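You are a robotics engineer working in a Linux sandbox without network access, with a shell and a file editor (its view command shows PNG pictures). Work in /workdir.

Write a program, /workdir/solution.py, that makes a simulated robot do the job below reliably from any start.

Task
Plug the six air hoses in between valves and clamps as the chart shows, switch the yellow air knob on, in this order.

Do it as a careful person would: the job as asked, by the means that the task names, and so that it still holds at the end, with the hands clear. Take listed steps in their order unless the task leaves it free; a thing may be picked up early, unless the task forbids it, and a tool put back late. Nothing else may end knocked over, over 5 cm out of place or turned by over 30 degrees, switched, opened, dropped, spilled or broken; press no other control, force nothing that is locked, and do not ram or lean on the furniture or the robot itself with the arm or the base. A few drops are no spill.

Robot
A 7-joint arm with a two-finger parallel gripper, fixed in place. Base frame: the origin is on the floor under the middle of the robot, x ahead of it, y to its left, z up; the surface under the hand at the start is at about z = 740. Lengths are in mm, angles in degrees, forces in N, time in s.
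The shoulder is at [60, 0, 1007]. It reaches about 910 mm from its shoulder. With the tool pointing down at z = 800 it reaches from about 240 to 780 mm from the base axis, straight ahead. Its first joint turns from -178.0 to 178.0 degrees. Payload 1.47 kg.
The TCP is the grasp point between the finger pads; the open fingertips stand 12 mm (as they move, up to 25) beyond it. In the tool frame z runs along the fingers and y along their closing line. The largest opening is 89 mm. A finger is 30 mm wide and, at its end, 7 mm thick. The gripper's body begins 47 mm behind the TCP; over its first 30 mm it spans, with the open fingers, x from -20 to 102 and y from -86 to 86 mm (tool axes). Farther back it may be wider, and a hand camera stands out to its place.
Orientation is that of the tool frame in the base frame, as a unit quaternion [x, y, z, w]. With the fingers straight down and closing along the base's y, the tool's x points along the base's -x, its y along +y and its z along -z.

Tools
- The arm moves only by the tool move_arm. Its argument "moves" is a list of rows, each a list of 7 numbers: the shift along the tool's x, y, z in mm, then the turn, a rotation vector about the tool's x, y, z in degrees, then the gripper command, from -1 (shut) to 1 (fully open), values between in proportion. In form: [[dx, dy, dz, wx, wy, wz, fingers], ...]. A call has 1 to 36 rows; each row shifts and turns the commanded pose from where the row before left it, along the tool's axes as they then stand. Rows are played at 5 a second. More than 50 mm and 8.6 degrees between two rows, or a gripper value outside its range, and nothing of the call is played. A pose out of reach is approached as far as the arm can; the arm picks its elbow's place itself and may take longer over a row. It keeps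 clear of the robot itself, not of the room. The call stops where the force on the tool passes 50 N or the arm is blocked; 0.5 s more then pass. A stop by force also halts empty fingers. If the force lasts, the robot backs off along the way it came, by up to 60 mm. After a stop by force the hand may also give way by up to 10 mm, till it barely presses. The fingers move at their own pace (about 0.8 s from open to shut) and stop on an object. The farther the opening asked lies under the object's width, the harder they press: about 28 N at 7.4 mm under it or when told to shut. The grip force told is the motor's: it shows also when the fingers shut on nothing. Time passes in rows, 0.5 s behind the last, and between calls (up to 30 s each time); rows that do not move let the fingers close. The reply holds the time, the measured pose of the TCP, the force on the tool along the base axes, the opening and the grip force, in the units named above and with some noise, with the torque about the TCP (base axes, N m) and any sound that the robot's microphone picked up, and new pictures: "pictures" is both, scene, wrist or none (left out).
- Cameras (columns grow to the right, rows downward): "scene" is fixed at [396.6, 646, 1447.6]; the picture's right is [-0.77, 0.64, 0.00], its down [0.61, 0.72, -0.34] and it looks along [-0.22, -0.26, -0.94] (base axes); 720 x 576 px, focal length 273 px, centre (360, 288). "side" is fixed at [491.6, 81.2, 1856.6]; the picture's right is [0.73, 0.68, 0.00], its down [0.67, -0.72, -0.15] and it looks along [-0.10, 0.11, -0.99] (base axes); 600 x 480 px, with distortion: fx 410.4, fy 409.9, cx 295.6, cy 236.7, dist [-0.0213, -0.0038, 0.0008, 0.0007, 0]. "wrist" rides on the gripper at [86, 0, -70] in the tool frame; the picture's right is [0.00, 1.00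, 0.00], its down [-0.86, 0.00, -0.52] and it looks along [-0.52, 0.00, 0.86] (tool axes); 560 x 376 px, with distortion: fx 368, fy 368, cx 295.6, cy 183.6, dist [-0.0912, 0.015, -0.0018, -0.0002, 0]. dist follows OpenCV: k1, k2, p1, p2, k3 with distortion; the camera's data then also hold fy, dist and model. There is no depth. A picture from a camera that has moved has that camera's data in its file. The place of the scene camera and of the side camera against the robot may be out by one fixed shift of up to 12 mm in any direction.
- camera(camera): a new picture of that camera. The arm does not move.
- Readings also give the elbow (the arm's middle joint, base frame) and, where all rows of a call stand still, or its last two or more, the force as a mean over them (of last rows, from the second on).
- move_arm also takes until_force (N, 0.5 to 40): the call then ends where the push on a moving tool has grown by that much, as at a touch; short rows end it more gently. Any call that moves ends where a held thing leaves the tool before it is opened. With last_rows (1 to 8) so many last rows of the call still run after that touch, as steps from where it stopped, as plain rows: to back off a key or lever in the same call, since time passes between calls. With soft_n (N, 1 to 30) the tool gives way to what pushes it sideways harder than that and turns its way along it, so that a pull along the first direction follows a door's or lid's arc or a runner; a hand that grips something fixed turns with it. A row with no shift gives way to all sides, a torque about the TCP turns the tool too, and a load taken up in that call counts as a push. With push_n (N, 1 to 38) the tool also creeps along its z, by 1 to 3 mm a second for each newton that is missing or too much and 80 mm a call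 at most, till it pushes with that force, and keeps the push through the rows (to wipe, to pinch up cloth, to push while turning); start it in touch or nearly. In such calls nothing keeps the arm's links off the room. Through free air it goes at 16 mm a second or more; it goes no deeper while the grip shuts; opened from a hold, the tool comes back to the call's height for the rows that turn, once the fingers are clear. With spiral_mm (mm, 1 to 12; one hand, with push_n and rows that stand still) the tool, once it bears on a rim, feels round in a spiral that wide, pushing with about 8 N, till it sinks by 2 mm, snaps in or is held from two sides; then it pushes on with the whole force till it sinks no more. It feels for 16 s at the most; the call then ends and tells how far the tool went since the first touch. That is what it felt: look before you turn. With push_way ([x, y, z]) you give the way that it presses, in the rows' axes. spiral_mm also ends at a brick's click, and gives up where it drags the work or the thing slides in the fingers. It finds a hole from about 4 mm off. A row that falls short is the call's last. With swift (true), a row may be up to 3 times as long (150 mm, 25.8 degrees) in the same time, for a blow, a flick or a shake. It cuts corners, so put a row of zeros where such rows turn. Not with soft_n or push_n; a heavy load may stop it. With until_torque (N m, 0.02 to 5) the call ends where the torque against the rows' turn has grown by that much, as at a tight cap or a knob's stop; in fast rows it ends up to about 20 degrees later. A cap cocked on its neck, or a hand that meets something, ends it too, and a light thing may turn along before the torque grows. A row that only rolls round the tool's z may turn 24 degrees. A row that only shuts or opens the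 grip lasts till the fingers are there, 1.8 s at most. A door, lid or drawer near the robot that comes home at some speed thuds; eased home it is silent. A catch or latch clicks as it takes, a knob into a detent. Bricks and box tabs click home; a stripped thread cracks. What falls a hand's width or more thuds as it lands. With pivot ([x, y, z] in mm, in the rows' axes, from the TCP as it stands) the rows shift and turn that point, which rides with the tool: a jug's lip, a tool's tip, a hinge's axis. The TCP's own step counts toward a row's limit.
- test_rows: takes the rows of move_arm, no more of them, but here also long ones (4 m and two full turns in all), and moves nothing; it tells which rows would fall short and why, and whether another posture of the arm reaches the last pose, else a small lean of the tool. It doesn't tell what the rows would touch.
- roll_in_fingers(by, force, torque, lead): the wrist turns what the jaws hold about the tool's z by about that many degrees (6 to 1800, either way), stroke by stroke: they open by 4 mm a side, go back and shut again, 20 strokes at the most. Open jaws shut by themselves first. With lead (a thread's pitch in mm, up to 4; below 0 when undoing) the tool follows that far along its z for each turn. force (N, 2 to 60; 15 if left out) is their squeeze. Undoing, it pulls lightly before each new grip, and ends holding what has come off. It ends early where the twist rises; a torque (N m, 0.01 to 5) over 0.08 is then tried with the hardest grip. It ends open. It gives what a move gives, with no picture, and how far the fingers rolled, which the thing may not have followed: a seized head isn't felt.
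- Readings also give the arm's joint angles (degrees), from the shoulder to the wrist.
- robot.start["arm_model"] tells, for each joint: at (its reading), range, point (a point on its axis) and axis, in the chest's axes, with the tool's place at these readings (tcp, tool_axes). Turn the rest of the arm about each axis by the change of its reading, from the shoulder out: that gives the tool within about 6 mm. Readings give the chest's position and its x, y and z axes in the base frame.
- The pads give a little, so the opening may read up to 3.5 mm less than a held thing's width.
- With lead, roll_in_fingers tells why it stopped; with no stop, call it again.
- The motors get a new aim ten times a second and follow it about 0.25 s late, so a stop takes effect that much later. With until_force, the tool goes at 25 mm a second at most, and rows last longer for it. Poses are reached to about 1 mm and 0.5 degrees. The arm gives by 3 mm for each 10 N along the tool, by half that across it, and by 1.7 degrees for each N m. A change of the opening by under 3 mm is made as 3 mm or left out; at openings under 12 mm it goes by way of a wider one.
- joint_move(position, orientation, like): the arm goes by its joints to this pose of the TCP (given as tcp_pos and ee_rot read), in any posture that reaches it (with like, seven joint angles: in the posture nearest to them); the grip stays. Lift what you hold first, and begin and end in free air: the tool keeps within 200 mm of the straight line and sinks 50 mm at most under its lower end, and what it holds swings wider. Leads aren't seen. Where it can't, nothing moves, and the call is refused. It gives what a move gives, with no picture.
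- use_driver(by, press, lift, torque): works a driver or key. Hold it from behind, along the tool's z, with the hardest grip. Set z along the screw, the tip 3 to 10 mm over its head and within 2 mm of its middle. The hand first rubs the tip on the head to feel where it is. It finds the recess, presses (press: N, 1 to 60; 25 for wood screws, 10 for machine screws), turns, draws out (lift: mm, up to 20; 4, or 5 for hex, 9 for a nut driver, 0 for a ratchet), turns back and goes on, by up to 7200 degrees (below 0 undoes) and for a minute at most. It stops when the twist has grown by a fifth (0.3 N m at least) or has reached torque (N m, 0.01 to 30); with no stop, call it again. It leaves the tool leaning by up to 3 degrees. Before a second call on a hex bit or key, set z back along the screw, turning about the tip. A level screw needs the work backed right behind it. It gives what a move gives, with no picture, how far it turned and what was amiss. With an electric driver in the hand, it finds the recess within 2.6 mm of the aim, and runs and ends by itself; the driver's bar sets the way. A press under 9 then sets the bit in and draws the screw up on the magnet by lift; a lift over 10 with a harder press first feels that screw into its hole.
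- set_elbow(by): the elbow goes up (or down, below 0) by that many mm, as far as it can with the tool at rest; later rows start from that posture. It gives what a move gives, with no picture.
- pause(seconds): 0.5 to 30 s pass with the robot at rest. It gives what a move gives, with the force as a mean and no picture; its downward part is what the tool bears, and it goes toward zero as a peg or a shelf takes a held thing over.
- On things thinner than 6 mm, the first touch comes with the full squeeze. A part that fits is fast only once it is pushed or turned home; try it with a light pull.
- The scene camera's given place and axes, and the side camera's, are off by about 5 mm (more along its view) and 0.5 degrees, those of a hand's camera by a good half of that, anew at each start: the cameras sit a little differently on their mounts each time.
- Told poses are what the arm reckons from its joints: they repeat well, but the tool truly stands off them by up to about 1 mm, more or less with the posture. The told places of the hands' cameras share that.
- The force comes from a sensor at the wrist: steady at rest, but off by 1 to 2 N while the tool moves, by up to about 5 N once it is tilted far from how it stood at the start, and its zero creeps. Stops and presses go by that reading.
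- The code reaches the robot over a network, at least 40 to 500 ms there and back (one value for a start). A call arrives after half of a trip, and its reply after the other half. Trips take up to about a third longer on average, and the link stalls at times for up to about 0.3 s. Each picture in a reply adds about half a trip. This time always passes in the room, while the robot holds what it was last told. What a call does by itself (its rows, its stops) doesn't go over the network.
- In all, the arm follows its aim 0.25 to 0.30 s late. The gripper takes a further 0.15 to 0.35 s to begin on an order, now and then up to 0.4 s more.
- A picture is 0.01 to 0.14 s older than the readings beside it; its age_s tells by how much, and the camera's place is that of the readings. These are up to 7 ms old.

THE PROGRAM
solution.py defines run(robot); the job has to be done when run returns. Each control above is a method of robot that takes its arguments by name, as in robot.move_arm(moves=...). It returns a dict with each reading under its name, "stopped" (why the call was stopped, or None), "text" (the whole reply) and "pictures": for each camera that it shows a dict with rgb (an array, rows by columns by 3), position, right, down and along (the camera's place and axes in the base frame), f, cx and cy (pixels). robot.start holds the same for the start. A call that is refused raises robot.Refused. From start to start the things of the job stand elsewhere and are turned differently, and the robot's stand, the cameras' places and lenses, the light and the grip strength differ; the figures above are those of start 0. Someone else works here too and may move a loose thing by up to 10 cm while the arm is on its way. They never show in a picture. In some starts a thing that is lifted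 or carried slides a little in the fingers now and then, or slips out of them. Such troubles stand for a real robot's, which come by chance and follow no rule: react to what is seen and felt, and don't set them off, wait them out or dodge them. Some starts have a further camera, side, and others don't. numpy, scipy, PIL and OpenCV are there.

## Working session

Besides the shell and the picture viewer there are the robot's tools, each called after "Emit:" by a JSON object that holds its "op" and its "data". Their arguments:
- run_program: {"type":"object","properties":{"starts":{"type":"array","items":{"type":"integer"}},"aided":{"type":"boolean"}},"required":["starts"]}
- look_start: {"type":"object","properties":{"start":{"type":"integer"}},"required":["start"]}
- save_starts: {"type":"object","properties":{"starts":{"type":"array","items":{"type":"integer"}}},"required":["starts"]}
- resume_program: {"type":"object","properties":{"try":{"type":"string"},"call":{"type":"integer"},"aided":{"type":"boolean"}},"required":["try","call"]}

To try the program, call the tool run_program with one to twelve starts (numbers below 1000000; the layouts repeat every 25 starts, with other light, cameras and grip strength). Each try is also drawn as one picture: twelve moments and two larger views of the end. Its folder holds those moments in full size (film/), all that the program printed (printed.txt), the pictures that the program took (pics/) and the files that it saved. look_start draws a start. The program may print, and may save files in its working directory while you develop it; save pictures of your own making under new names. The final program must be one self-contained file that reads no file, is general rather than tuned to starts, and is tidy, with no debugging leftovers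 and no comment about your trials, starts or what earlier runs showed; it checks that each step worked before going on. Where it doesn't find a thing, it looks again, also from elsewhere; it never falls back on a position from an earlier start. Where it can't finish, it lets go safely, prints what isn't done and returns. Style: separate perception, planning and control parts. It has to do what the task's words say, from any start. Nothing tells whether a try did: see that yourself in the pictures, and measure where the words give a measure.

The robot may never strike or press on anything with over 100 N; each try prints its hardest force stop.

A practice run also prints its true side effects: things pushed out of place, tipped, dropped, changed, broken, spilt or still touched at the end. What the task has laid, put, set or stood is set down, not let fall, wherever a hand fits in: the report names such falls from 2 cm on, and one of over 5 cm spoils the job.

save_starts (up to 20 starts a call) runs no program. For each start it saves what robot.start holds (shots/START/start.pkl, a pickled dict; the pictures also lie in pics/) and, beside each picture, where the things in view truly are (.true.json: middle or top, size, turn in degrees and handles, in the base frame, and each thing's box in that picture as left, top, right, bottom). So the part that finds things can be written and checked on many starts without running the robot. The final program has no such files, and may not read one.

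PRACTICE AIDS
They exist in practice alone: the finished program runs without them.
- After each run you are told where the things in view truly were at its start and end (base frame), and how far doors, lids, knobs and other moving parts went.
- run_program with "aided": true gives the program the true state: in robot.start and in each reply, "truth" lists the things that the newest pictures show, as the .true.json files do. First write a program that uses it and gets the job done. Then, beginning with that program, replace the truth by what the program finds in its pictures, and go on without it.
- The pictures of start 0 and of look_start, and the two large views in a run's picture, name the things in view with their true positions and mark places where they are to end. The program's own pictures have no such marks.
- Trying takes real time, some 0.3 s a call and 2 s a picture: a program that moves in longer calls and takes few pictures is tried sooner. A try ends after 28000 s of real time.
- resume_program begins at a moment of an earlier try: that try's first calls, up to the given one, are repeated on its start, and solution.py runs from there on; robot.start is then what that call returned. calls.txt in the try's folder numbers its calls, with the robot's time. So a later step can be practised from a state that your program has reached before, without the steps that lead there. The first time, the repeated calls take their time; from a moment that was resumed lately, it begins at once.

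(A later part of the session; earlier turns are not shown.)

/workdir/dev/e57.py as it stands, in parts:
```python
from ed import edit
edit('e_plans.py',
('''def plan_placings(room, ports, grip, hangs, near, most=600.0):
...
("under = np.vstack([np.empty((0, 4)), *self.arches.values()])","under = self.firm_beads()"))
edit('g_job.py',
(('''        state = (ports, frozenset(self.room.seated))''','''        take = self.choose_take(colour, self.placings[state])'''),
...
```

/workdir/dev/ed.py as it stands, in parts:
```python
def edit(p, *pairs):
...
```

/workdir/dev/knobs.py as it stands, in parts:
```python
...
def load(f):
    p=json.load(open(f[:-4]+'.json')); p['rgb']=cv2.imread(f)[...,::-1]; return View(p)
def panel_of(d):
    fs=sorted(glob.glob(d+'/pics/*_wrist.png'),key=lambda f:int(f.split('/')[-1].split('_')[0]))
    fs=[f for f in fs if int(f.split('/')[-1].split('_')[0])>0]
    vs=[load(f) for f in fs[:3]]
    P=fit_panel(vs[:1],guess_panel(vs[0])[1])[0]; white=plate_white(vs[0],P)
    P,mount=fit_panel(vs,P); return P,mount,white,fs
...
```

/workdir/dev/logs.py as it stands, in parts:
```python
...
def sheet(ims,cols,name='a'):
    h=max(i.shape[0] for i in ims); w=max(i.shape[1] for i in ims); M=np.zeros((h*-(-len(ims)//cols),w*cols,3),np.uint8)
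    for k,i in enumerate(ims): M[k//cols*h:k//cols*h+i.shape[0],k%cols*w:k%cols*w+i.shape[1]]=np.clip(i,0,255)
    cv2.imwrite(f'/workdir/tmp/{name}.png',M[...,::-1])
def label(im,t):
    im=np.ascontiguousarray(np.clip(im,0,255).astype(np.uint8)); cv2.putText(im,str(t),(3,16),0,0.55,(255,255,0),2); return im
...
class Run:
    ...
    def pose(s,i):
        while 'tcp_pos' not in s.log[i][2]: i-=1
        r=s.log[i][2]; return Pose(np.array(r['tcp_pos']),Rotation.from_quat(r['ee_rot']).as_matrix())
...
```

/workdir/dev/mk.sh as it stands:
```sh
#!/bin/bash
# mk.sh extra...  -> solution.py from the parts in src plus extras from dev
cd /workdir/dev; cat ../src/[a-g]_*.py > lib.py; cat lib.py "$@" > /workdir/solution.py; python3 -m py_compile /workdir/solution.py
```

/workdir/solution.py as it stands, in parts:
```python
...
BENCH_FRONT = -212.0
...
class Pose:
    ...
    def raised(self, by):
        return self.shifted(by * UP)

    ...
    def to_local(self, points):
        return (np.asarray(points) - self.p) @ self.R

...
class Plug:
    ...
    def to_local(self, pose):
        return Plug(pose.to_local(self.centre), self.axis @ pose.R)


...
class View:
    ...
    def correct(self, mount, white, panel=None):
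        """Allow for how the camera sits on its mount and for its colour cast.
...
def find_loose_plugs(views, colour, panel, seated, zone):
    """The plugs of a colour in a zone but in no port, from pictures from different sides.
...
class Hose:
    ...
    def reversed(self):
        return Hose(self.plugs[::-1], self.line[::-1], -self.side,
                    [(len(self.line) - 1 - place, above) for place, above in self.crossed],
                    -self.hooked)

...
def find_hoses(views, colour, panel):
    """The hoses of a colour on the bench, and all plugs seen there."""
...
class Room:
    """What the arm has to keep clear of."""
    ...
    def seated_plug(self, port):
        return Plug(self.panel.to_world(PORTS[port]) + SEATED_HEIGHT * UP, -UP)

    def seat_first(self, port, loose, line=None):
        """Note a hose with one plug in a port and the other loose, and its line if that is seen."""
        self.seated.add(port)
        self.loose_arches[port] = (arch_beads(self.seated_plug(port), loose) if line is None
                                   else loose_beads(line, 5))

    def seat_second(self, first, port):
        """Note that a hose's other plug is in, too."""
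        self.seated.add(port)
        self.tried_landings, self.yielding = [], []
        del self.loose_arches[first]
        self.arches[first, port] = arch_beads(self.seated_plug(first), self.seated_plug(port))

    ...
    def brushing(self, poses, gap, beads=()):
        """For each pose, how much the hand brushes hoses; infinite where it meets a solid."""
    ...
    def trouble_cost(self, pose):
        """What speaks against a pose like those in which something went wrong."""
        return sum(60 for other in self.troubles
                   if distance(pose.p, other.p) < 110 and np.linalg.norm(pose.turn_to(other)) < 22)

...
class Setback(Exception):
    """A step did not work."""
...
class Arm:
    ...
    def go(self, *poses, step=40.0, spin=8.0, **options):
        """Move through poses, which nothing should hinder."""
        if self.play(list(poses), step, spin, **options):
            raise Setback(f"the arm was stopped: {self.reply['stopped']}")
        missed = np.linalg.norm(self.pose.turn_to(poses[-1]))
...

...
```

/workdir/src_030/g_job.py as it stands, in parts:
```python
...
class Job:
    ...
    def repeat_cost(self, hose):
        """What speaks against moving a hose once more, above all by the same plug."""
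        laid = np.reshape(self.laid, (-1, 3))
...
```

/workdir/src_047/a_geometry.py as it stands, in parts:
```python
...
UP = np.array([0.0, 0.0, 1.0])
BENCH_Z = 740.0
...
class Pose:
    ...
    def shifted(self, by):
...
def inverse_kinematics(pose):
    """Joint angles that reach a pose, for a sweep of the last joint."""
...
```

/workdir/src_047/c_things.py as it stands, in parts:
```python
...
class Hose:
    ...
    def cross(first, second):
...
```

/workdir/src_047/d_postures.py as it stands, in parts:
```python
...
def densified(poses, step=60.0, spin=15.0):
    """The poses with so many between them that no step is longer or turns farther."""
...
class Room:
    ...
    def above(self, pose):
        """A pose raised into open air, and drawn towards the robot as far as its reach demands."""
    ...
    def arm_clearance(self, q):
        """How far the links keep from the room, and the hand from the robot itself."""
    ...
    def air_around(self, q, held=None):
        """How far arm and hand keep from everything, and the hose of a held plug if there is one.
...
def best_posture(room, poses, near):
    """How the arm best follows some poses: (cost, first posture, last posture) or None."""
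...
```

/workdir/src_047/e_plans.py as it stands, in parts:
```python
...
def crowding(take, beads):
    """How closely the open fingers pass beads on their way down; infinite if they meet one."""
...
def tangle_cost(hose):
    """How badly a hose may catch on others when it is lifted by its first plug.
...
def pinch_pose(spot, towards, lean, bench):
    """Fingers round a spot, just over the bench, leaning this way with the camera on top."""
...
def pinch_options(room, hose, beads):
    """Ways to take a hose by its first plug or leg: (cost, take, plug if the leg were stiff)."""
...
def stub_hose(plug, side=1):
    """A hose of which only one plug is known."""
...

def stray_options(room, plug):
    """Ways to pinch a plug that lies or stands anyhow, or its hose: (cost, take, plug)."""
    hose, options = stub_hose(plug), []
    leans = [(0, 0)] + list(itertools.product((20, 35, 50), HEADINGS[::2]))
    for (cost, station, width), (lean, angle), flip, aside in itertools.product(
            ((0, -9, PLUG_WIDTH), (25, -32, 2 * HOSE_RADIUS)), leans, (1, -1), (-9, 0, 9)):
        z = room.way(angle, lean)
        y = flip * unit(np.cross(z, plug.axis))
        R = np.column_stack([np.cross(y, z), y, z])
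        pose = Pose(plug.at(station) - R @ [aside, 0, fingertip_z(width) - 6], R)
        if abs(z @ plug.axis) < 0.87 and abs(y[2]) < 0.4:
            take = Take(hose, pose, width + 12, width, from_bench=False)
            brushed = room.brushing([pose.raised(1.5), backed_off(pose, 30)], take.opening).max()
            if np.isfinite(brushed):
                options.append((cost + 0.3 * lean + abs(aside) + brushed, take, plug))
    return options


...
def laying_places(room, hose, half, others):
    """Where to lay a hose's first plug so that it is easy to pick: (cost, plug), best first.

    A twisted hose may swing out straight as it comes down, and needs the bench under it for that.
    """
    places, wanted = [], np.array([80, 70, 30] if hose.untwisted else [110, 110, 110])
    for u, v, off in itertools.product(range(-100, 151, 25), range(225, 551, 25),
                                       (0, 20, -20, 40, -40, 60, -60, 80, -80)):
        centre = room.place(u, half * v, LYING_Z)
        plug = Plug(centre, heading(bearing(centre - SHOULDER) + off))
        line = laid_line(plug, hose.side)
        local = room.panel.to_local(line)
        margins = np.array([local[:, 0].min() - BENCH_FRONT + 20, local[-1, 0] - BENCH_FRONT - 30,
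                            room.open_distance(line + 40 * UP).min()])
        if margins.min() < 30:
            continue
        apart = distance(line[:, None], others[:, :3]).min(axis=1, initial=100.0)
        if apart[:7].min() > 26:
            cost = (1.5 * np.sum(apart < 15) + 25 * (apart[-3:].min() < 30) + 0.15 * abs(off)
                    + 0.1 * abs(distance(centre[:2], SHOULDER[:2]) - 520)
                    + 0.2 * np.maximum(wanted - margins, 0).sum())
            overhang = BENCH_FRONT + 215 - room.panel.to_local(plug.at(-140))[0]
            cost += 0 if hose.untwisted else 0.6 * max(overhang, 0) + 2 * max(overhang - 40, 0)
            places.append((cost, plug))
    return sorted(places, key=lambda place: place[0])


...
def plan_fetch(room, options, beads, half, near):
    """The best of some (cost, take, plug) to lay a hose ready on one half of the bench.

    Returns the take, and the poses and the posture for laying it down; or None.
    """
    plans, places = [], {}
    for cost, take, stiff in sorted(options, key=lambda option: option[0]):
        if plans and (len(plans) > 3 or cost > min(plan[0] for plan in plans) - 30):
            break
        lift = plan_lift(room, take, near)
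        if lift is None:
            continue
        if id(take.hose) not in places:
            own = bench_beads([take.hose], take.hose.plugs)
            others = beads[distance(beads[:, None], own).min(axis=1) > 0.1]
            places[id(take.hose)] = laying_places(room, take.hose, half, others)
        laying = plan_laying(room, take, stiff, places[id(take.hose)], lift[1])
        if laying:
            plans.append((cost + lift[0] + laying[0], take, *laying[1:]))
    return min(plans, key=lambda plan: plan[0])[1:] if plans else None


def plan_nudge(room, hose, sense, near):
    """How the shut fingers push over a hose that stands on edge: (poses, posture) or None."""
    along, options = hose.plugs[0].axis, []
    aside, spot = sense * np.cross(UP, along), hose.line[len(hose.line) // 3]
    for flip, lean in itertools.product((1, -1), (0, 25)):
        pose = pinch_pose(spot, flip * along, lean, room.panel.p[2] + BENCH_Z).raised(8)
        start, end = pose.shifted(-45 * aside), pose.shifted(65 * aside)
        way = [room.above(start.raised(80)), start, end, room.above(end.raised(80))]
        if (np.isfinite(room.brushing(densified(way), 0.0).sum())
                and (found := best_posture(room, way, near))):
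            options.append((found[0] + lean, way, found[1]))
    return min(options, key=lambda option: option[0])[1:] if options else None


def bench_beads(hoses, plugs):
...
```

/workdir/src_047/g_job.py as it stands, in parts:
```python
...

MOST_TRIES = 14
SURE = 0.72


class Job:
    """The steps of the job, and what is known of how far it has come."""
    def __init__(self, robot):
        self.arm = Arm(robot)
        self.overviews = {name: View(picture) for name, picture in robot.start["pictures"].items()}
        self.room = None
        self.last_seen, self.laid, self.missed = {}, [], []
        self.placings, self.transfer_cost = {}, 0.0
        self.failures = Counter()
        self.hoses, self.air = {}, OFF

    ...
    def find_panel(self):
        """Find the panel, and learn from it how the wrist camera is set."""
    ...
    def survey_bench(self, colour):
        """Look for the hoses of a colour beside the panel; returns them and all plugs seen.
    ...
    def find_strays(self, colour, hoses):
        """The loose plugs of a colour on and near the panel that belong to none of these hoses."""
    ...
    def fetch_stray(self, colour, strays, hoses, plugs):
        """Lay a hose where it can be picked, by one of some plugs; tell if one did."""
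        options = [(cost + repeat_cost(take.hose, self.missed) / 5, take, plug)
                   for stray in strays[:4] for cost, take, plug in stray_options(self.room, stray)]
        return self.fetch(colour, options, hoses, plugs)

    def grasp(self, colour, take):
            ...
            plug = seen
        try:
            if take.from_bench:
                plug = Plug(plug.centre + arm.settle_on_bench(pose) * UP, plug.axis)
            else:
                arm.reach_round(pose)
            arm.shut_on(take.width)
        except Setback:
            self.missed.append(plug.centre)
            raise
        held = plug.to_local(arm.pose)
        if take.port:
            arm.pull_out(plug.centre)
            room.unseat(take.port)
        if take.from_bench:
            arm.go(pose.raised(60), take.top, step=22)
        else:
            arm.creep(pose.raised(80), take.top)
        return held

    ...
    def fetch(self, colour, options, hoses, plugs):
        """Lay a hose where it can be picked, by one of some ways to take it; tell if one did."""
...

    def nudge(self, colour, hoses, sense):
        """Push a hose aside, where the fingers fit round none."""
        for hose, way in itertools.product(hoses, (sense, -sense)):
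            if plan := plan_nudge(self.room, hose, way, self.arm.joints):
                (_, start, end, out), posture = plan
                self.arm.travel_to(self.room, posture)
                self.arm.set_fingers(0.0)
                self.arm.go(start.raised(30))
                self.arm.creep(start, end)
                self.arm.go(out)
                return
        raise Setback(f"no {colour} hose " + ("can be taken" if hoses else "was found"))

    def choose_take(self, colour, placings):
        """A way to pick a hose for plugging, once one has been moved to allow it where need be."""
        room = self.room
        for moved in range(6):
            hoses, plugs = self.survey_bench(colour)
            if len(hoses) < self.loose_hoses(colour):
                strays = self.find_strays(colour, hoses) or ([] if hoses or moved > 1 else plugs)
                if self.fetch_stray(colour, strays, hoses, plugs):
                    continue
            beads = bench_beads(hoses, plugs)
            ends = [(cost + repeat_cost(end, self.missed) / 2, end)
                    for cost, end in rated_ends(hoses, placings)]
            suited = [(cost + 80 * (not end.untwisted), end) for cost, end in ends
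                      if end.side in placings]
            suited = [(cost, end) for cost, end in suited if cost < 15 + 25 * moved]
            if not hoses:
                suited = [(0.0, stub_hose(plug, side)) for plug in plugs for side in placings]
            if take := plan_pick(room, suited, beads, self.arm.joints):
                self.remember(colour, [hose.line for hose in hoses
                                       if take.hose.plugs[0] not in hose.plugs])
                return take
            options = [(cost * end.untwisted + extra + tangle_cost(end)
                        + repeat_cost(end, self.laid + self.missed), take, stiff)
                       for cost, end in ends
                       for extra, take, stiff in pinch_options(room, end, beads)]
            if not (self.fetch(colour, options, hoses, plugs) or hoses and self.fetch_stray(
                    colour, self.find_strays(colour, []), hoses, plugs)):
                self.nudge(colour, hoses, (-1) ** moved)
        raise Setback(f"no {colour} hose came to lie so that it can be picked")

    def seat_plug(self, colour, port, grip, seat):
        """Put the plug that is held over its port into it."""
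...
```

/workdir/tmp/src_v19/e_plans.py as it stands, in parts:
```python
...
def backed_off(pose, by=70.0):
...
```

View /workdir/tmp/a.png

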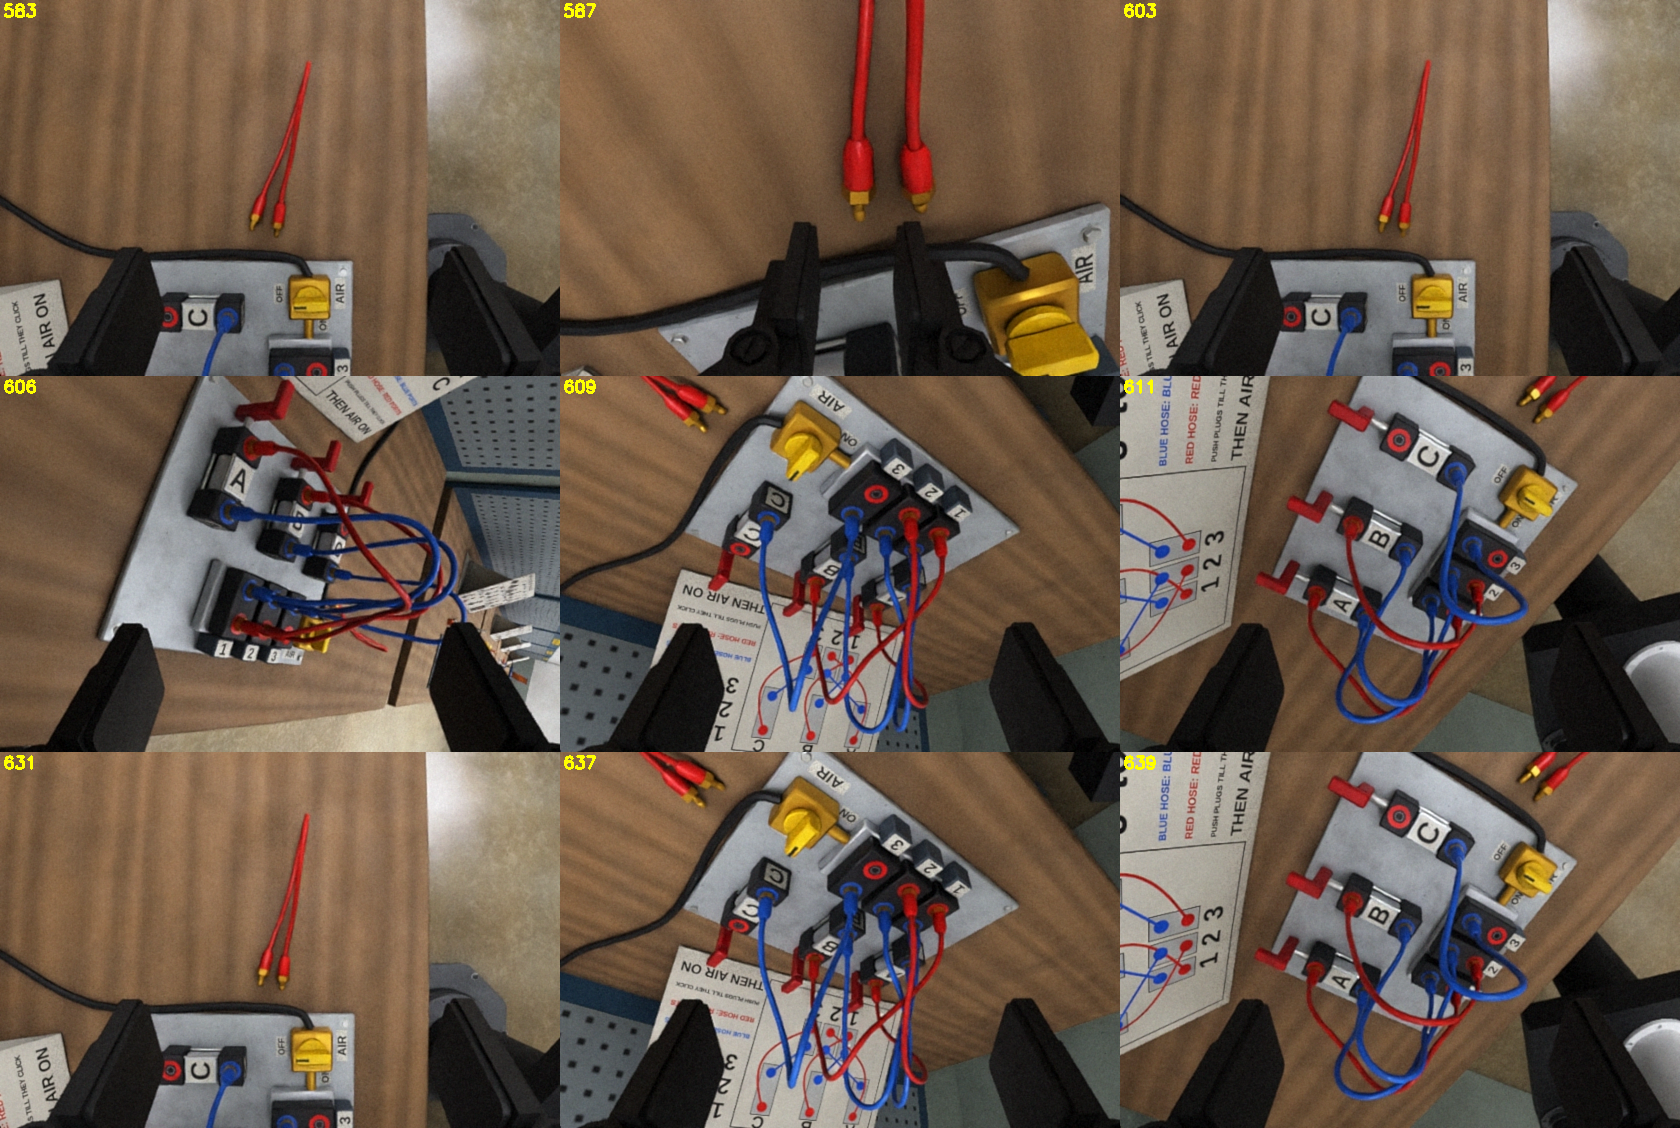

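```bash
cd /workdir/dev; cat > e58.py <<'E'
from ed import edit
edit('e_plans.py',
('''def stray_options(room, plug):
    """Ways to pinch a plug that lies or stands anyhow, or its hose: (cost, take, plug)."""
    hose, options = stub_hose(plug), []
''','''def stray_options(room, plug, others):
    """Ways to pinch a plug that lies or stands anyhow, or its hose: (cost, take, plug)."""
    hose, beads, options = stub_hose(plug), bench_beads([], others), []
'''),
('''            brushed = room.brushing([pose.raised(1.5), backed_off(pose, 30)], take.opening).max()
''','''            brushed = max(room.brushing([pose.raised(1.5), backed_off(pose, 30)], take.opening,
                                        beads))
'''),
('''    plans, places = [], {}
    for cost, take, stiff in sorted(options, key=lambda option: option[0]):
''','''    plans, places = [], {}
    options = [(cost + room.trouble_cost(take.pose), take, stiff) for cost, take, stiff in options]
    for cost, take, stiff in sorted(options, key=lambda option: option[0]):
'''))
edit('g_job.py',
('''MOST_TRIES = 14
''','''MOST_TRIES = 14
MOST_MISSES = 3
'''),
('''        self.last_seen, self.laid, self.missed = {}, [], []
''','''        self.last_seen, self.laid, self.missed, self.misses_in_row = {}, [], [], 0
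'''),
('''                   for stray in strays[:4] for cost, take, plug in stray_options(self.room, stray)]
''','''                   for stray in strays[:4] for cost, take, plug in stray_options(
                       self.room, stray, [other for other in strays if other is not stray])]
'''),
('''            self.missed.append(plug.centre)
            raise
        held = plug.to_local(arm.pose)
''','''            self.missed.append(plug.centre)
            self.misses_in_row += 1
            raise
        held, self.misses_in_row = plug.to_local(arm.pose), 0
'''),
('''    def nudge(self, colour, hoses, sense):
        """Push a hose aside, where the fingers fit round none."""
''','''    def nudge(self, hoses, sense):
        """Push one of some hoses over or aside, so that it lies otherwise; tell if that could be."""
'''),
('''                (_, start, end, out), posture = plan
''','''                (_, start, end, out), posture = plan
                self.misses_in_row = 0
'''),
('''                self.arm.go(out)
                return
        raise Setback(f"no {colour} hose " + ("can be taken" if hoses else "was found"))
''','''                self.arm.go(out)
                return True
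        return False
'''),
('''                    continue
            beads = bench_beads(hoses, plugs)
''','''                    continue
            beads, sense = bench_beads(hoses, plugs), (-1) ** moved
            if self.misses_in_row >= MOST_MISSES and self.nudge(hoses, sense):
                continue
'''),
('''            if not (self.fetch(colour, options, hoses, plugs) or hoses and self.fetch_stray(
                    colour, self.find_strays(colour, []), hoses, plugs)):
                self.nudge(colour, hoses, (-1) ** moved)
''','''            if not (self.fetch(colour, options, hoses, plugs)
                    or moved < 4 and self.nudge([hose for hose in hoses if hose.on_edge], sense)
                    or hoses and self.fetch_stray(colour, self.find_strays(colour, []), hoses, plugs)
                    or self.nudge(hoses, sense)):
                raise Setback(f"no {colour} hose " + ("can be taken" if hoses else "was found"))
'''))
E
cat ed.py; python3 e58.py; ./mk.sh; awk 'length>100' ../solution.py
cat > t72.py <<'E'
from knobs import *
import time
d='/workdir/runs/047_start409'
P,mount,white,fs=pickle.load(open('p409.pkl','rb'))
def V(n):
    v=load(f'{d}/pics/{n}_wrist.png'); v.correct(mount,white,P); return v
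room=Room(P)
for a,b in (('1','B'),('2','A'),('3','C')):
    for c in ('blue','red'):
        if (a,c)!=('3','red'):
            room.seat_first((a,c),room.seated_plug((b,c))); room.seat_second((a,c),(b,c))
near=np.array([10,0,0,90,0,90,0.])
hoses,plugs=find_hoses([V(631)],'red',P); beads=bench_beads(hoses,plugs)
print('pinch',[len(pinch_options(room,e,beads)) for e in (hoses[0],hoses[0].reversed())])
for s in (1,-1):
    pl=plan_nudge(room,hoses[0],s,near); print('nudge',s,pl and [P.to_local(p.p) for p in pl[0]])
strays=[p for s,p in find_loose_plugs([V(634),V(637),V(639)],'red',P,room.seated,(BENCH_FRONT,270,-215,215,700,1000)) if s>SURE]
print([(P.to_local(p.centre),p.axis@P.R*10) for p in strays])
for use in (0,1):
  room.troubles=[]
  for k in range(3):
    t=time.time()
    op=[o for s in strays for o in stray_options(room,s,[x for x in strays if x is not s and use])]
    take=plan_fetch(room,op,beads,-1,near)[0]
    print(use,P.to_local(take.pose.p),take.pose.R[:,2]@P.R*10,take.width,crowding(take,beads),round(time.time()-t,1))
    room.troubles.append(take.pose)
E
python3 t72.py; grep -l "plan_nudge" ../runs/*/log.pkl 2>/dev/null | head; grep -n nudge tap.py x*.py | head
```

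```text
def edit(p, *pairs):
    p='/workdir/src/'+p if '/' not in p else p
    s=open(p).read()
    for a,b in pairs:
        if isinstance(a,tuple):
            i=s.index(a[0]); j=s.index(a[1],i) if a[1] else len(s); s=s[:i]+b+s[j:]
        else:
            assert s.count(a)==1,(p,a,s.count(a)); s=s.replace(a,b)
    open(p,'w').write(s)
        """Push one of some hoses over or aside, so that it lies otherwise; tell if that could be."""
                    or hoses and self.fetch_stray(colour, self.find_strays(colour, []), hoses, plugs)
pinch [0, 0]
nudge 1 [array([  -6.3, -384.3,  854. ]), array([  -6.3, -384.3,  774. ]), array([-109.6, -346.7,  774. ]), array([-109.6, -346.7,  854. ])]
nudge -1 [array([ -90.8, -353.5,  854. ]), array([ -90.8, -353.5,  774. ]), array([  12.5, -391.2,  774. ]), array([  12.5, -391.2,  854. ])]
[(array([ -27.1, -221.2,  750.1]), array([ 1.1,  9.4, -3.1])), (array([  -4. , -226.2,  745.8]), array([3.2, 9.1, 2.6])), (array([ -21.7, -223.4,  765.9]), array([3.1, 9.2, 2.5]))]
0 [ -28.1 -229.7  771.8] [  0.   0. -10.] 14.4 inf 5.3
0 [ -28.1 -229.7  771.8] [  0.   0. -10.] 14.4 inf 5.3
0 [ -30.1 -234.9  781.5] [ 3.   1.7 -9.4] 14.4 7.771856049184336 5.4
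1 [ -24.5 -238.2  781.5] [ 0.   3.4 -9.4] 14.4 inf 4.9
1 [ -24.5 -231.7  782.6] [  0.   0. -10.] 14.4 13.825183643294494 5.2
1 [ -27.  -261.6  776.1] [-3.4  0.  -9.4] 6.0 3.485057143869845 4.9
x1.py:5:    job.nudge('blue', hoses, -1)
x15.py:6:    nudge = job.nudge
x15.py:8:        print('nudge at', len(TAP.log)); return nudge(*a)
x15.py:9:    job.nudge = n
```

```bash
cd /workdir/dev; cat > e59.py <<'E'
from ed import edit
edit('g_job.py',
('''        """Push one of some hoses over or aside, so that it lies otherwise; tell if that could be."""
''','''        """Push one of some hoses over or aside, so that it lies otherwise; tell if one was."""
'''),
('''            if not (self.fetch(colour, options, hoses, plugs)
                    or moved < 4 and self.nudge([hose for hose in hoses if hose.on_edge], sense)
                    or hoses and self.fetch_stray(colour, self.find_strays(colour, []), hoses, plugs)
                    or self.nudge(hoses, sense)):
                raise Setback(f"no {colour} hose " + ("can be taken" if hoses else "was found"))
''','''            if not hoses:
                raise Setback(f"no {colour} hose was found")
            on_edge = [hose for hose in hoses if hose.on_edge and moved < 4]
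            if not (self.fetch(colour, options, hoses, plugs) or self.nudge(on_edge, sense)
                    or self.fetch_stray(colour, self.find_strays(colour, []), hoses, plugs)
                    or self.nudge(hoses, sense)):
                raise Setback(f"no {colour} hose can be taken")
'''),
('''            options = [(cost * end.untwisted + extra + tangle_cost(end)
                        + repeat_cost(end, self.laid + self.missed), take, stiff)
                       for cost, end in ends
                       for extra, take, stiff in pinch_options(room, end, beads)]
            if not hoses:
                raise Setback(f"no {colour} hose was found")
''','''            if not hoses:
                raise Setback(f"no {colour} hose was found")
            options = [(cost * end.untwisted + extra + tangle_cost(end)
                        + repeat_cost(end, self.laid + self.missed), take, stiff)
                       for cost, end in ends
                       for extra, take, stiff in pinch_options(room, end, beads)]
'''))
E
python3 e59.py; cat > x17.py <<'E'


def run(robot):
    job = Job(robot)
    job.find_panel()
    P = job.room.panel
    def show():
        hoses, plugs = job.survey_bench('blue')
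        for h in hoses:
            print(' ', [P.to_local(p.centre).round() for p in h.plugs], 'edge', h.on_edge, 'open', h.untwisted,
                  'pinches', [len(pinch_options(job.room, e, bench_beads(hoses, plugs))) for e in (h, h.reversed())])
        return hoses
    hoses = show()
    for k in range(2):
        some = [h for h in hoses if h.on_edge] or (hoses[-1:] if k == 0 else [])
        if not some: break
        print('nudge', job.nudge(some, (-1) ** k))
        hoses = show()
E
./mk.sh x17.py
```

```text
(no output)
```

Emit:
{"op": "run_program", "data": {"starts": [8,33,2], "aided": true}}

```text
start 8: the program ran to its end; ended at 22 s after 14 calls; force stops 0; side effects: none; picture: runs/048_start8/film.png
truly, at the start (base frame, mm): blue air hose middle [3.0, 573.0, 744.0]; blue hose plug middle [46.0, 466.0, 748.0], turned -90.0 degrees; blue hose plug middle [89.0, 495.0, 748.0], turned -11.0 degrees; blue air hose middle [114.0, 672.0, 746.0]; blue hose plug middle [105.0, 555.0, 748.0], turned 5.0 degrees; blue hose plug middle [157.0, 565.0, 749.0], turned 17.0 degrees; blue air hose middle [146.0, 687.0, 765.0]; blue hose plug middle [243.0, 633.0, 749.0], turned -121.0 degrees; blue hose plug middle [250.0, 652.0, 747.0], turned -112.0 degrees; red air hose middle [522.0, -29.0, 744.0]; red hose plug middle [432.0, 44.0, 748.0], turned -6.0 degrees; red hose plug middle [473.0, 76.0, 748.0], turned -93.0 degrees; red air hose middle [582.0, 98.0, 744.0]; red hose plug middle [515.0, 192.0, 748.0], turned -21.0 degrees; red hose plug middle [562.0, 212.0, 748.0], turned -108.0 degrees; red air hose middle [691.0, 188.0, 744.0]
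truly, at the end (base frame, mm): blue air hose middle [3.0, 573.0, 744.0]; blue hose plug middle [46.0, 466.0, 748.0], turned -90.0 degrees; blue hose plug middle [89.0, 495.0, 748.0], turned -11.0 degrees; blue air hose middle [114.0, 672.0, 746.0]; blue hose plug middle [105.0, 555.0, 748.0], turned 5.0 degrees; blue hose plug middle [157.0, 565.0, 749.0], turned 17.0 degrees; blue air hose middle [146.0, 687.0, 765.0]; blue hose plug middle [243.0, 633.0, 749.0], turned -121.0 degrees; blue hose plug middle [250.0, 652.0, 747.0], turned -112.0 degrees; red air hose middle [522.0, -29.0, 744.0]; red hose plug middle [432.0, 44.0, 748.0], turned -6.0 degrees; red hose plug middle [473.0, 76.0, 748.0], turned -93.0 degrees; red air hose middle [582.0, 98.0, 744.0]; red hose plug middle [515.0, 192.0, 748.0], turned -21.0 degrees; red hose plug middle [562.0, 212.0, 748.0], turned -108.0 degrees; red air hose middle [691.0, 188.0, 744.0]
  [array([-47., 317., 748.]), array([ -5., 288., 748.])] edge False open True pinches [148, 121]
  [array([-101.,  287.,  748.]), array([-153.,  295.,  748.])] edge False open True pinches [148, 148]
  [array([103., 274., 748.]), array([122., 284., 748.])] edge True open False pinches [0, 0]
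nudge False
  [array([-152.,  297.,  748.]), array([-102.,  287.,  748.])] edge False open True pinches [149, 149]
  [array([ -4., 289., 748.]), array([-50., 318., 748.])] edge False open True pinches [118, 149]
  [array([124., 286., 748.]), array([104., 275., 748.])] edge True open False pinches [0, 0]
nudge False
  [array([-152.,  297.,  748.]), array([-103.,  288.,  748.])] edge False open True pinches [149, 148]
  [array([-50., 318., 748.]), array([ -4., 289., 748.])] edge False open True pinches [149, 119]
  [array([124., 284., 748.]), array([104., 275., 748.])] edge True open False pinches [0, 0]

start 33: the program ran to its end; ended at 27 s after 14 calls; force stops 0; side effects: none; picture: runs/048_start33/film.png
truly, at the start (base frame, mm): blue air hose middle [3.0, 573.0, 744.0]; blue hose plug middle [46.0, 466.0, 748.0], turned -90.0 degrees; blue hose plug middle [89.0, 495.0, 748.0], turned -11.0 degrees; blue air hose middle [114.0, 672.0, 746.0]; blue hose plug middle [105.0, 555.0, 748.0], turned 5.0 degrees; blue hose plug middle [157.0, 565.0, 749.0], turned 17.0 degrees; blue air hose middle [146.0, 687.0, 765.0]; blue hose plug middle [243.0, 633.0, 749.0], turned -121.0 degrees; blue hose plug middle [250.0, 652.0, 747.0], turned -112.0 degrees; red air hose middle [522.0, -29.0, 744.0]; red hose plug middle [432.0, 44.0, 748.0], turned -6.0 degrees; red hose plug middle [473.0, 76.0, 748.0], turned -93.0 degrees; red air hose middle [582.0, 98.0, 744.0]; red hose plug middle [515.0, 192.0, 748.0], turned -21.0 degrees; red hose plug middle [562.0, 212.0, 748.0], turned -108.0 degrees; red air hose middle [691.0, 188.0, 744.0]
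truly, at the end (base frame, mm): blue air hose middle [3.0, 573.0, 744.0]; blue hose plug middle [46.0, 466.0, 748.0], turned -90.0 degrees; blue hose plug middle [89.0, 495.0, 748.0], turned -11.0 degrees; blue air hose middle [114.0, 672.0, 746.0]; blue hose plug middle [105.0, 555.0, 748.0], turned 5.0 degrees; blue hose plug middle [157.0, 565.0, 749.0], turned 17.0 degrees; blue air hose middle [146.0, 687.0, 765.0]; blue hose plug middle [243.0, 633.0, 749.0], turned -121.0 degrees; blue hose plug middle [250.0, 652.0, 747.0], turned -112.0 degrees; red air hose middle [522.0, -29.0, 744.0]; red hose plug middle [432.0, 44.0, 748.0], turned -6.0 degrees; red hose plug middle [473.0, 76.0, 748.0], turned -93.0 degrees; red air hose middle [582.0, 98.0, 744.0]; red hose plug middle [515.0, 192.0, 748.0], turned -21.0 degrees; red hose plug middle [562.0, 212.0, 748.0], turned -108.0 degrees; red air hose middle [691.0, 188.0, 744.0]
  [array([-155.,  296.,  748.]), array([-103.,  287.,  748.])] edge False open True pinches [149, 148]
  [array([ -6., 288., 748.]), array([-50., 317., 748.])] edge False open True pinches [120, 149]
  [array([120., 283., 748.]), array([104., 275., 748.])] edge True open False pinches [0, 0]
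nudge False
  [array([-154.,  296.,  748.]), array([-105.,  288.,  748.])] edge False open True pinches [149, 148]
  [array([-52., 318., 748.]), array([ -6., 288., 748.])] edge False open True pinches [149, 121]
  [array([122., 286., 748.]), array([104., 275., 748.])] edge True open False pinches [0, 0]
nudge False
  [array([-154.,  296.,  748.]), array([-106.,  288.,  748.])] edge False open True pinches [149, 149]
  [array([-52., 318., 748.]), array([ -6., 288., 748.])] edge False open True pinches [149, 119]
  [array([122., 286., 748.]), array([104., 275., 748.])] edge True open False pinches [0, 0]

start 2: the program ran to its end; ended at 38 s after 18 calls; force stops 0; side effects: none; picture: runs/048_start2/film.png
truly, at the start (base frame, mm): blue air hose middle [101.0, 511.0, 744.0]; blue hose plug middle [149.0, 405.0, 748.0], turned -88.0 degrees; blue hose plug middle [190.0, 436.0, 748.0], turned -8.0 degrees; blue air hose middle [269.0, 595.0, 744.0]; blue hose plug middle [296.0, 482.0, 748.0], turned -83.0 degrees; blue hose plug middle [343.0, 505.0, 748.0], turned -34.0 degrees; blue air hose middle [280.0, 640.0, 749.0]; blue hose plug middle [371.0, 576.0, 749.0], turned 8.0 degrees; blue hose plug middle [385.0, 621.0, 748.0], turned 146.0 degrees; red air hose middle [656.0, 11.0, 744.0]; red hose plug middle [548.0, 52.0, 748.0], turned 12.0 degrees; red hose plug middle [577.0, 95.0, 748.0], turned -74.0 degrees; red air hose middle [726.0, 83.0, 744.0]; red hose plug middle [623.0, 136.0, 748.0], turned 6.0 degrees; red hose plug middle [657.0, 175.0, 748.0], turned -81.0 degrees; red air hose middle [834.0, 175.0, 744.0]
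truly, at the end (base frame, mm): blue air hose middle [101.0, 511.0, 744.0]; blue hose plug middle [149.0, 405.0, 748.0], turned -88.0 degrees; blue hose plug middle [190.0, 436.0, 748.0], turned -8.0 degrees; blue air hose middle [271.0, 596.0, 744.0]; blue hose plug middle [296.0, 483.0, 748.0], turned -20.0 degrees; blue hose plug middle [343.0, 505.0, 748.0], turned -95.0 degrees; blue air hose middle [332.0, 661.0, 746.0]; blue hose plug middle [391.0, 568.0, 748.0], turned 79.0 degrees; blue hose plug middle [422.0, 599.0, 749.0], turned 158.0 degrees; red air hose middle [656.0, 11.0, 744.0]; red hose plug middle [548.0, 52.0, 748.0], turned 12.0 degrees; red hose plug middle [577.0, 95.0, 748.0], turned -74.0 degrees; red air hose middle [726.0, 83.0, 744.0]; red hose plug middle [623.0, 136.0, 748.0], turned 6.0 degrees; red hose plug middle [657.0, 175.0, 748.0], turned -81.0 degrees; red air hose middle [834.0, 175.0, 744.0]
  [array([-125.,  274.,  748.]), array([-174.,  282.,  748.])] edge False open True pinches [149, 149]
  [array([105., 243., 748.]), array([146., 265., 748.])] edge False open False pinches [40, 57]
  [array([ 32., 216., 748.]), array([-16., 232., 748.])] edge False open True pinches [120, 149]
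nudge True
  [array([-174.,  281.,  748.]), array([-122.,  273.,  748.])] edge False open True pinches [149, 148]
  [array([ 35., 214., 748.]), array([-14., 232., 748.])] edge False open True pinches [149, 149]
  [array([156., 224., 748.]), array([113., 224., 748.])] edge False open False pinches [72, 81]
```

```bash
cd /workdir/dev; ./mk.sh; cat > t73.py <<'E'
from knobs import *
d='/workdir/runs/047_start408'
P,mount,white,fs=panel_of(d)
ims=[];vs={}
for f in fs[:70]:
    v=load(f); l=P.to_local(v.eye.p)
    if l[1]>150 and l[2]>1190 and abs(v.eye.R[2,2])>0.85:
        v.correct(mount,white,P); n=f.split('/')[-1][:3]; vs[n]=v
        ims.append(label(cv2.resize(v.rgb,None,fx=.7,fy=.7),n))
sheet(ims[:12],4)
v=list(vs.values())[0]
hoses,plugs=find_hoses(list(vs.values())[:1],'blue',P); room=Room(P)
for h in hoses:
    if h.on_edge:
        print(P.to_local(h.line[::6]))
        for sense in (1,-1):
            along=h.plugs[0].axis; aside, spot = sense * np.cross(UP, along), h.line[len(h.line) // 3]
            for flip, lean in itertools.product((1, -1), (0, 25)):
                pose = pinch_pose(spot, flip * along, lean, room.panel.p[2] + BENCH_Z).raised(8)
                start, end = pose.shifted(-45 * aside), pose.shifted(65 * aside)
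                way = [room.above(start.raised(80)), start, end, room.above(end.raised(80))]
                print(sense,flip,lean,room.brushing(densified(way),0.0),bool(best_posture(room,way,np.array([10,0,0,90,0,90,0.]))))
E
python3 t73.py
```

```text
[[114.5 306.3 744. ]
 [ 95.9 339.2 744. ]
 [ 80.6 373.7 744. ]
 [ 65.8 408.5 744. ]
 [ 51.8 443.5 744. ]
 [ 53.9 477.7 744. ]
 [ 67.2 444.4 744. ]
 [ 74.2 407.3 744. ]
 [ 81.8 370.3 744. ]
 [ 91.6 333.8 744. ]
 [ 98.7 296.7 744. ]]
1 1 0 [0. 0. 0. 0. 0. 0. 0.] False
1 1 25 [0. 0. 0. 0. 0. 0. 0. 0.] False
1 -1 0 [0. 0. 0. 0. 0. 0. 0.] False
1 -1 25 [0. 0. 0. 0. 0. 0. 0.] False
-1 1 0 [0. 0. 0. 0. 0. 0. 0.] False
-1 1 25 [0. 0. 0. 0. 0. 0. 0. 0.] False
-1 -1 0 [0. 0. 0. 0. 0. 0. 0.] False
-1 -1 25 [0. 0. 0. 0. 0. 0. 0.] False
```

View /workdir/tmp/a.png

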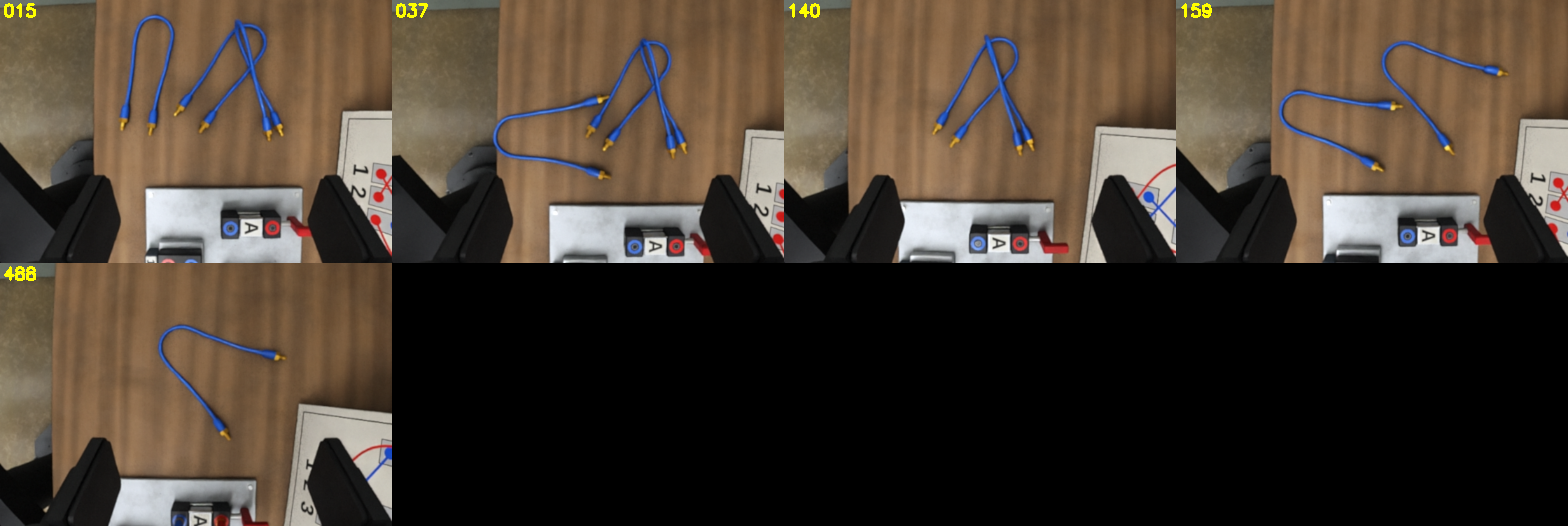

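```bash
cd /workdir/dev; sed -n 228,380p ../src/d_postures.py; cat >> t73.py <<'E'
for pose in way: 
    q=inverse_kinematics(pose); print(P.to_local(pose.p),pose.p,len(q), room.arm_clearance(q).max() if len(q) else None, max([room.air_around(x) for x in q],default=None))
E
python3 t73.py | tail -4
```

```text
        That hose also has to hang over the bench.
        """
        origins, axes = link_frames(q)
        tcp, R = origins[..., 6, :], axes[..., 6, :, :]
        outline = tcp[..., None, :] + np.vstack(hand_points(FULL_GAP, 200)) @ np.swapaxes(R, -1, -2)
        gaps = [self.open_distance(outline).min(axis=-1) - 10, self.arm_clearance(q),
                outline[..., 2].min(axis=-1) - BENCH_Z - 45]
        if held is not None:
            end = tcp - (280 + 100 * R[..., 2, :] @ held.axis)[..., None] * UP
            gaps += [self.open_distance(end), self.panel.to_local(end)[..., 0] - BENCH_FRONT]
        return np.minimum.reduce(gaps)


def posture_cost(q):
    """Low where the elbow is up, the wrist is bent the usual way and no joint is near a limit."""
    elbow = link_frames(q)[0][..., 3, 2]
    return (2 * np.maximum(25 - joint_margin(q), 0) + 60 * ramp(q[..., 5], 25, -15)
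            + 0.3 * np.maximum(SHOULDER[2] + 150 - elbow, 0)
            + 0.2 * np.maximum(np.abs(q[..., 2]) - 70, 0) + 6 * np.maximum(q[..., 3] - 156, 0))


def travel(q, other):
    return np.abs(q - other).max(axis=-1) + 0.3 * np.abs(q - other).sum(axis=-1)


def best_posture(room, poses, near):
    """How the arm best follows some poses: (cost, first posture, last posture) or None."""
    q = inverse_kinematics(poses[0])
    q = q[room.arm_clearance(q) > 0]
    if not len(q):
        return None
    effort = 0.15 * travel(q, near)
    order = np.argsort(effort + posture_cost(q))[:120]
    chosen = order[::max(len(order) // 30, 1)]
    trail, kept = track(q[chosen], densified(poses))
    kept &= (room.arm_clearance(trail) > 0).all(axis=0)
    jerk = np.abs(np.diff(trail, axis=0, prepend=trail[:1])).max(axis=(0, 2))
    wrist_flips = np.ptp(np.sign(trail[..., 5]), axis=0) > 0
    cost = (effort[chosen] + posture_cost(trail).max(axis=0) + np.maximum(jerk - 20, 0)
            + 120 * wrist_flips)
    best = np.where(kept & (jerk < 50), cost, np.inf).argmin()
    return (cost[best], trail[0, best], trail[-1, best]) if kept[best] and jerk[best] < 50 else None


def tipping(q):
    """By how many degrees the hand is rolled or tilted too far for a hose that hangs from it.

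    A hose that is swung over sideways keeps a kink.
    """
    height = link_frames(q)[1][..., 6, 2, :]
    roll, tilt = np.degrees(np.arcsin(np.clip([np.abs(height[..., 1]), height[..., 2]], -1, 1)))
    return np.maximum(roll - 15, tilt + 25)


def upright_postures(start, goal):
    """Postures between two others in which the fingers point straight down."""
    places, found = link_frames(np.array([start, goal]))[0][:, 6], []
    line = segment_points(start, goal, 9)
    for place, rise, yaw in itertools.product(segment_points(*places, 3), (20, 100), HEADINGS[::2]):
        R = np.column_stack([heading(yaw), heading(yaw - 90), -UP])
        q = inverse_kinematics(Pose(place + rise * UP, R))
        found += list(q[np.argsort(travel(q[:, None], line).min(axis=1))[:2]])
    return np.reshape(found, (-1, 7))


def route_stops(room, start, goal, held):
    """The two ends, and postures in open air that may serve between them."""
    chance = np.random.default_rng(0)
    vias = (start + chance.uniform(0, 1, (900, 1)) * (goal - start)
            + chance.normal(0, 1, (900, 7)) * chance.choice([8, 16, 30, 50], (900, 1)))
    if held is not None:
        vias = np.vstack([upright_postures(start, goal), vias[tipping(vias) < 0]])
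    vias = vias[(joint_margin(vias) > 5) & (room.air_around(vias, held) > 15)]
    return np.vstack([start, goal, vias[:200]])


def plan_route(room, start, goal, held=None):
    """Postures that lead through open air to the goal, also for a held plug's hose; or None."""
    stops = route_stops(room, start, goal, held)
    cramped = np.minimum(room.air_around(stops, held), 0)
    fading = ramp(np.linspace(0, 1, 26), 0.6, 0.2)

    @lru_cache(maxsize=None)
    def passable(a, b):
        least = np.minimum(cramped[a] * fading + cramped[b] * fading[::-1], max(cramped.min(), -15))
        return (room.air_around(segment_points(stops[a], stops[b], 26), held) > least - 3).all()

    places = link_frames(stops)[0][:, 6]
    costs = 20 + travel(stops[:, None], stops) + 0.1 * distance(places[:, None], places)
    if held is not None:
        tipped = np.max([tipping(share * stops[:, None] + (1 - share) * stops)
                         for share in (1 / 8, 2 / 8, 3 / 8, 4 / 8)], axis=0)
        costs += 3 * np.maximum(tipped, tipped.T).clip(0) ** 2
    for _ in range(1500):
        lengths, before = dijkstra(costs, indices=1, return_predecessors=True)
        if not np.isfinite(lengths[0]):
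            break
        route = [0]
        while route[-1] != 1:
            route.append(before[route[-1]])
        blocked = [step for step in zip(route, route[1:]) if not passable(*step)]
        if not blocked:
            return list(stops[route[1:]])
        for a, b in blocked:
            costs[a, b] = costs[b, a] = np.inf
    return None


def swings_wide(start, goal):
    """Whether the tool strays far from the straight line between two postures."""
    path = link_frames(segment_points(start, goal, 15))[0][:, 6]
    line = segment_points(path[0], path[-1], 40)
    return (distance(path[:, None], line).min(axis=1).max() > 160
            or path[:, 2].min() < line[:, 2].min() - 35 or np.abs(goal - start).max() > 150)


def looking_pose(target, way, reach, down):
    """The tool's pose with its camera looking this way at a target; down is the picture's."""
    way = unit(way)
    right = unit(np.cross(down, way))
    R = np.column_stack([right, np.cross(way, right), way]) @ LENS_AXES
    return Pose(target - reach * way - R @ LENS_PLACE, Rotation.from_matrix(R).as_matrix())


def best_viewpoints(room, poses, near):
    """The postures for those of some (penalty, pose) that lie in open air, the easiest first."""
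    options = []
    for penalty, pose in sorted(poses, key=lambda pair: pair[0]):
        if len(options) > 2 and penalty > min(cost for cost, _ in options) - 25:
            break
        found = best_posture(room, [pose], near)
        if found and room.air_around(found[1]) > 0:
            options.append((penalty + found[0], found[1]))
    return [posture for _, posture in sorted(options, key=lambda option: option[0])]


def side_views(room, place, earlier, reach):
    """Poses to see a place from a new side and past the panel's parts: (penalty, pose)."""
    spots = place + np.array([15 * heading(angle) - depth * UP
                              for angle in range(0, 360, 60) for depth in (0, 12)])
    spots = spots[box_distance(room.panel.to_local(spots), PANEL_PARTS) > 0]
    poses = []
    for angle, tilt in itertools.product(range(-140, 141, 20), (30, 42, 54)):
        way = room.way(angle, tilt)
        eye = place - reach * way
        hidden = box_range(room.panel, PANEL_PARTS, eye, unit(spots - eye)) < distance(spots, eye)
        apart = [angle_between(way, view.eye.R[:, 2]) for view in earlier]
        penalty = (15 * hidden.sum() + abs(tilt - 50) + 4 * max(50 - min(apart, default=50), 0)
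                   + 2 * max(max(apart, default=0) - 90, 0))
        poses += [(penalty, looking_pose(place, way, reach, room.way(angle + roll)))
                  for roll in (0, 70, -70)]
    return poses
[ 76.9 422.1 858. ] [120.7 716.6 857.3] 59 28.227432010896152 28.227432010896152
[101.4 439.4 778. ] [125.6 746.2 777.3] 0 None None
[  1.6 393.1 778. ] [ 88.  642.8 777.3] 65 28.227432010896166 -24.88851766350183
[  1.6 393.1 858. ] [ 88.  642.8 857.3] 67 28.227432010896123 28.227432010896123
```

```bash
cd /workdir/dev; cat > e60.py <<'E'
from ed import edit
edit('e_plans.py',
('''    aside, spot = sense * np.cross(UP, along), hose.line[len(hose.line) // 3]
    for flip, lean in itertools.product((1, -1), (0, 25)):
        pose = pinch_pose(spot, flip * along, lean, room.panel.p[2] + BENCH_Z).raised(8)
''','''    aside = sense * np.cross(UP, along)
    for part, flip, lean in itertools.product((3, 4, 6), (1, -1), (0, 25, 45)):
        spot = hose.line[len(hose.line) // part]
        pose = pinch_pose(spot, flip * along, lean, room.panel.p[2] + BENCH_Z).raised(8)
'''),
('''            options.append((found[0] + lean, way, found[1]))
''','''            options.append((found[0] + lean + 30 * part, way, found[1]))
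'''))
E
python3 e60.py; ./mk.sh x17.py
```

```text
(no output)
```

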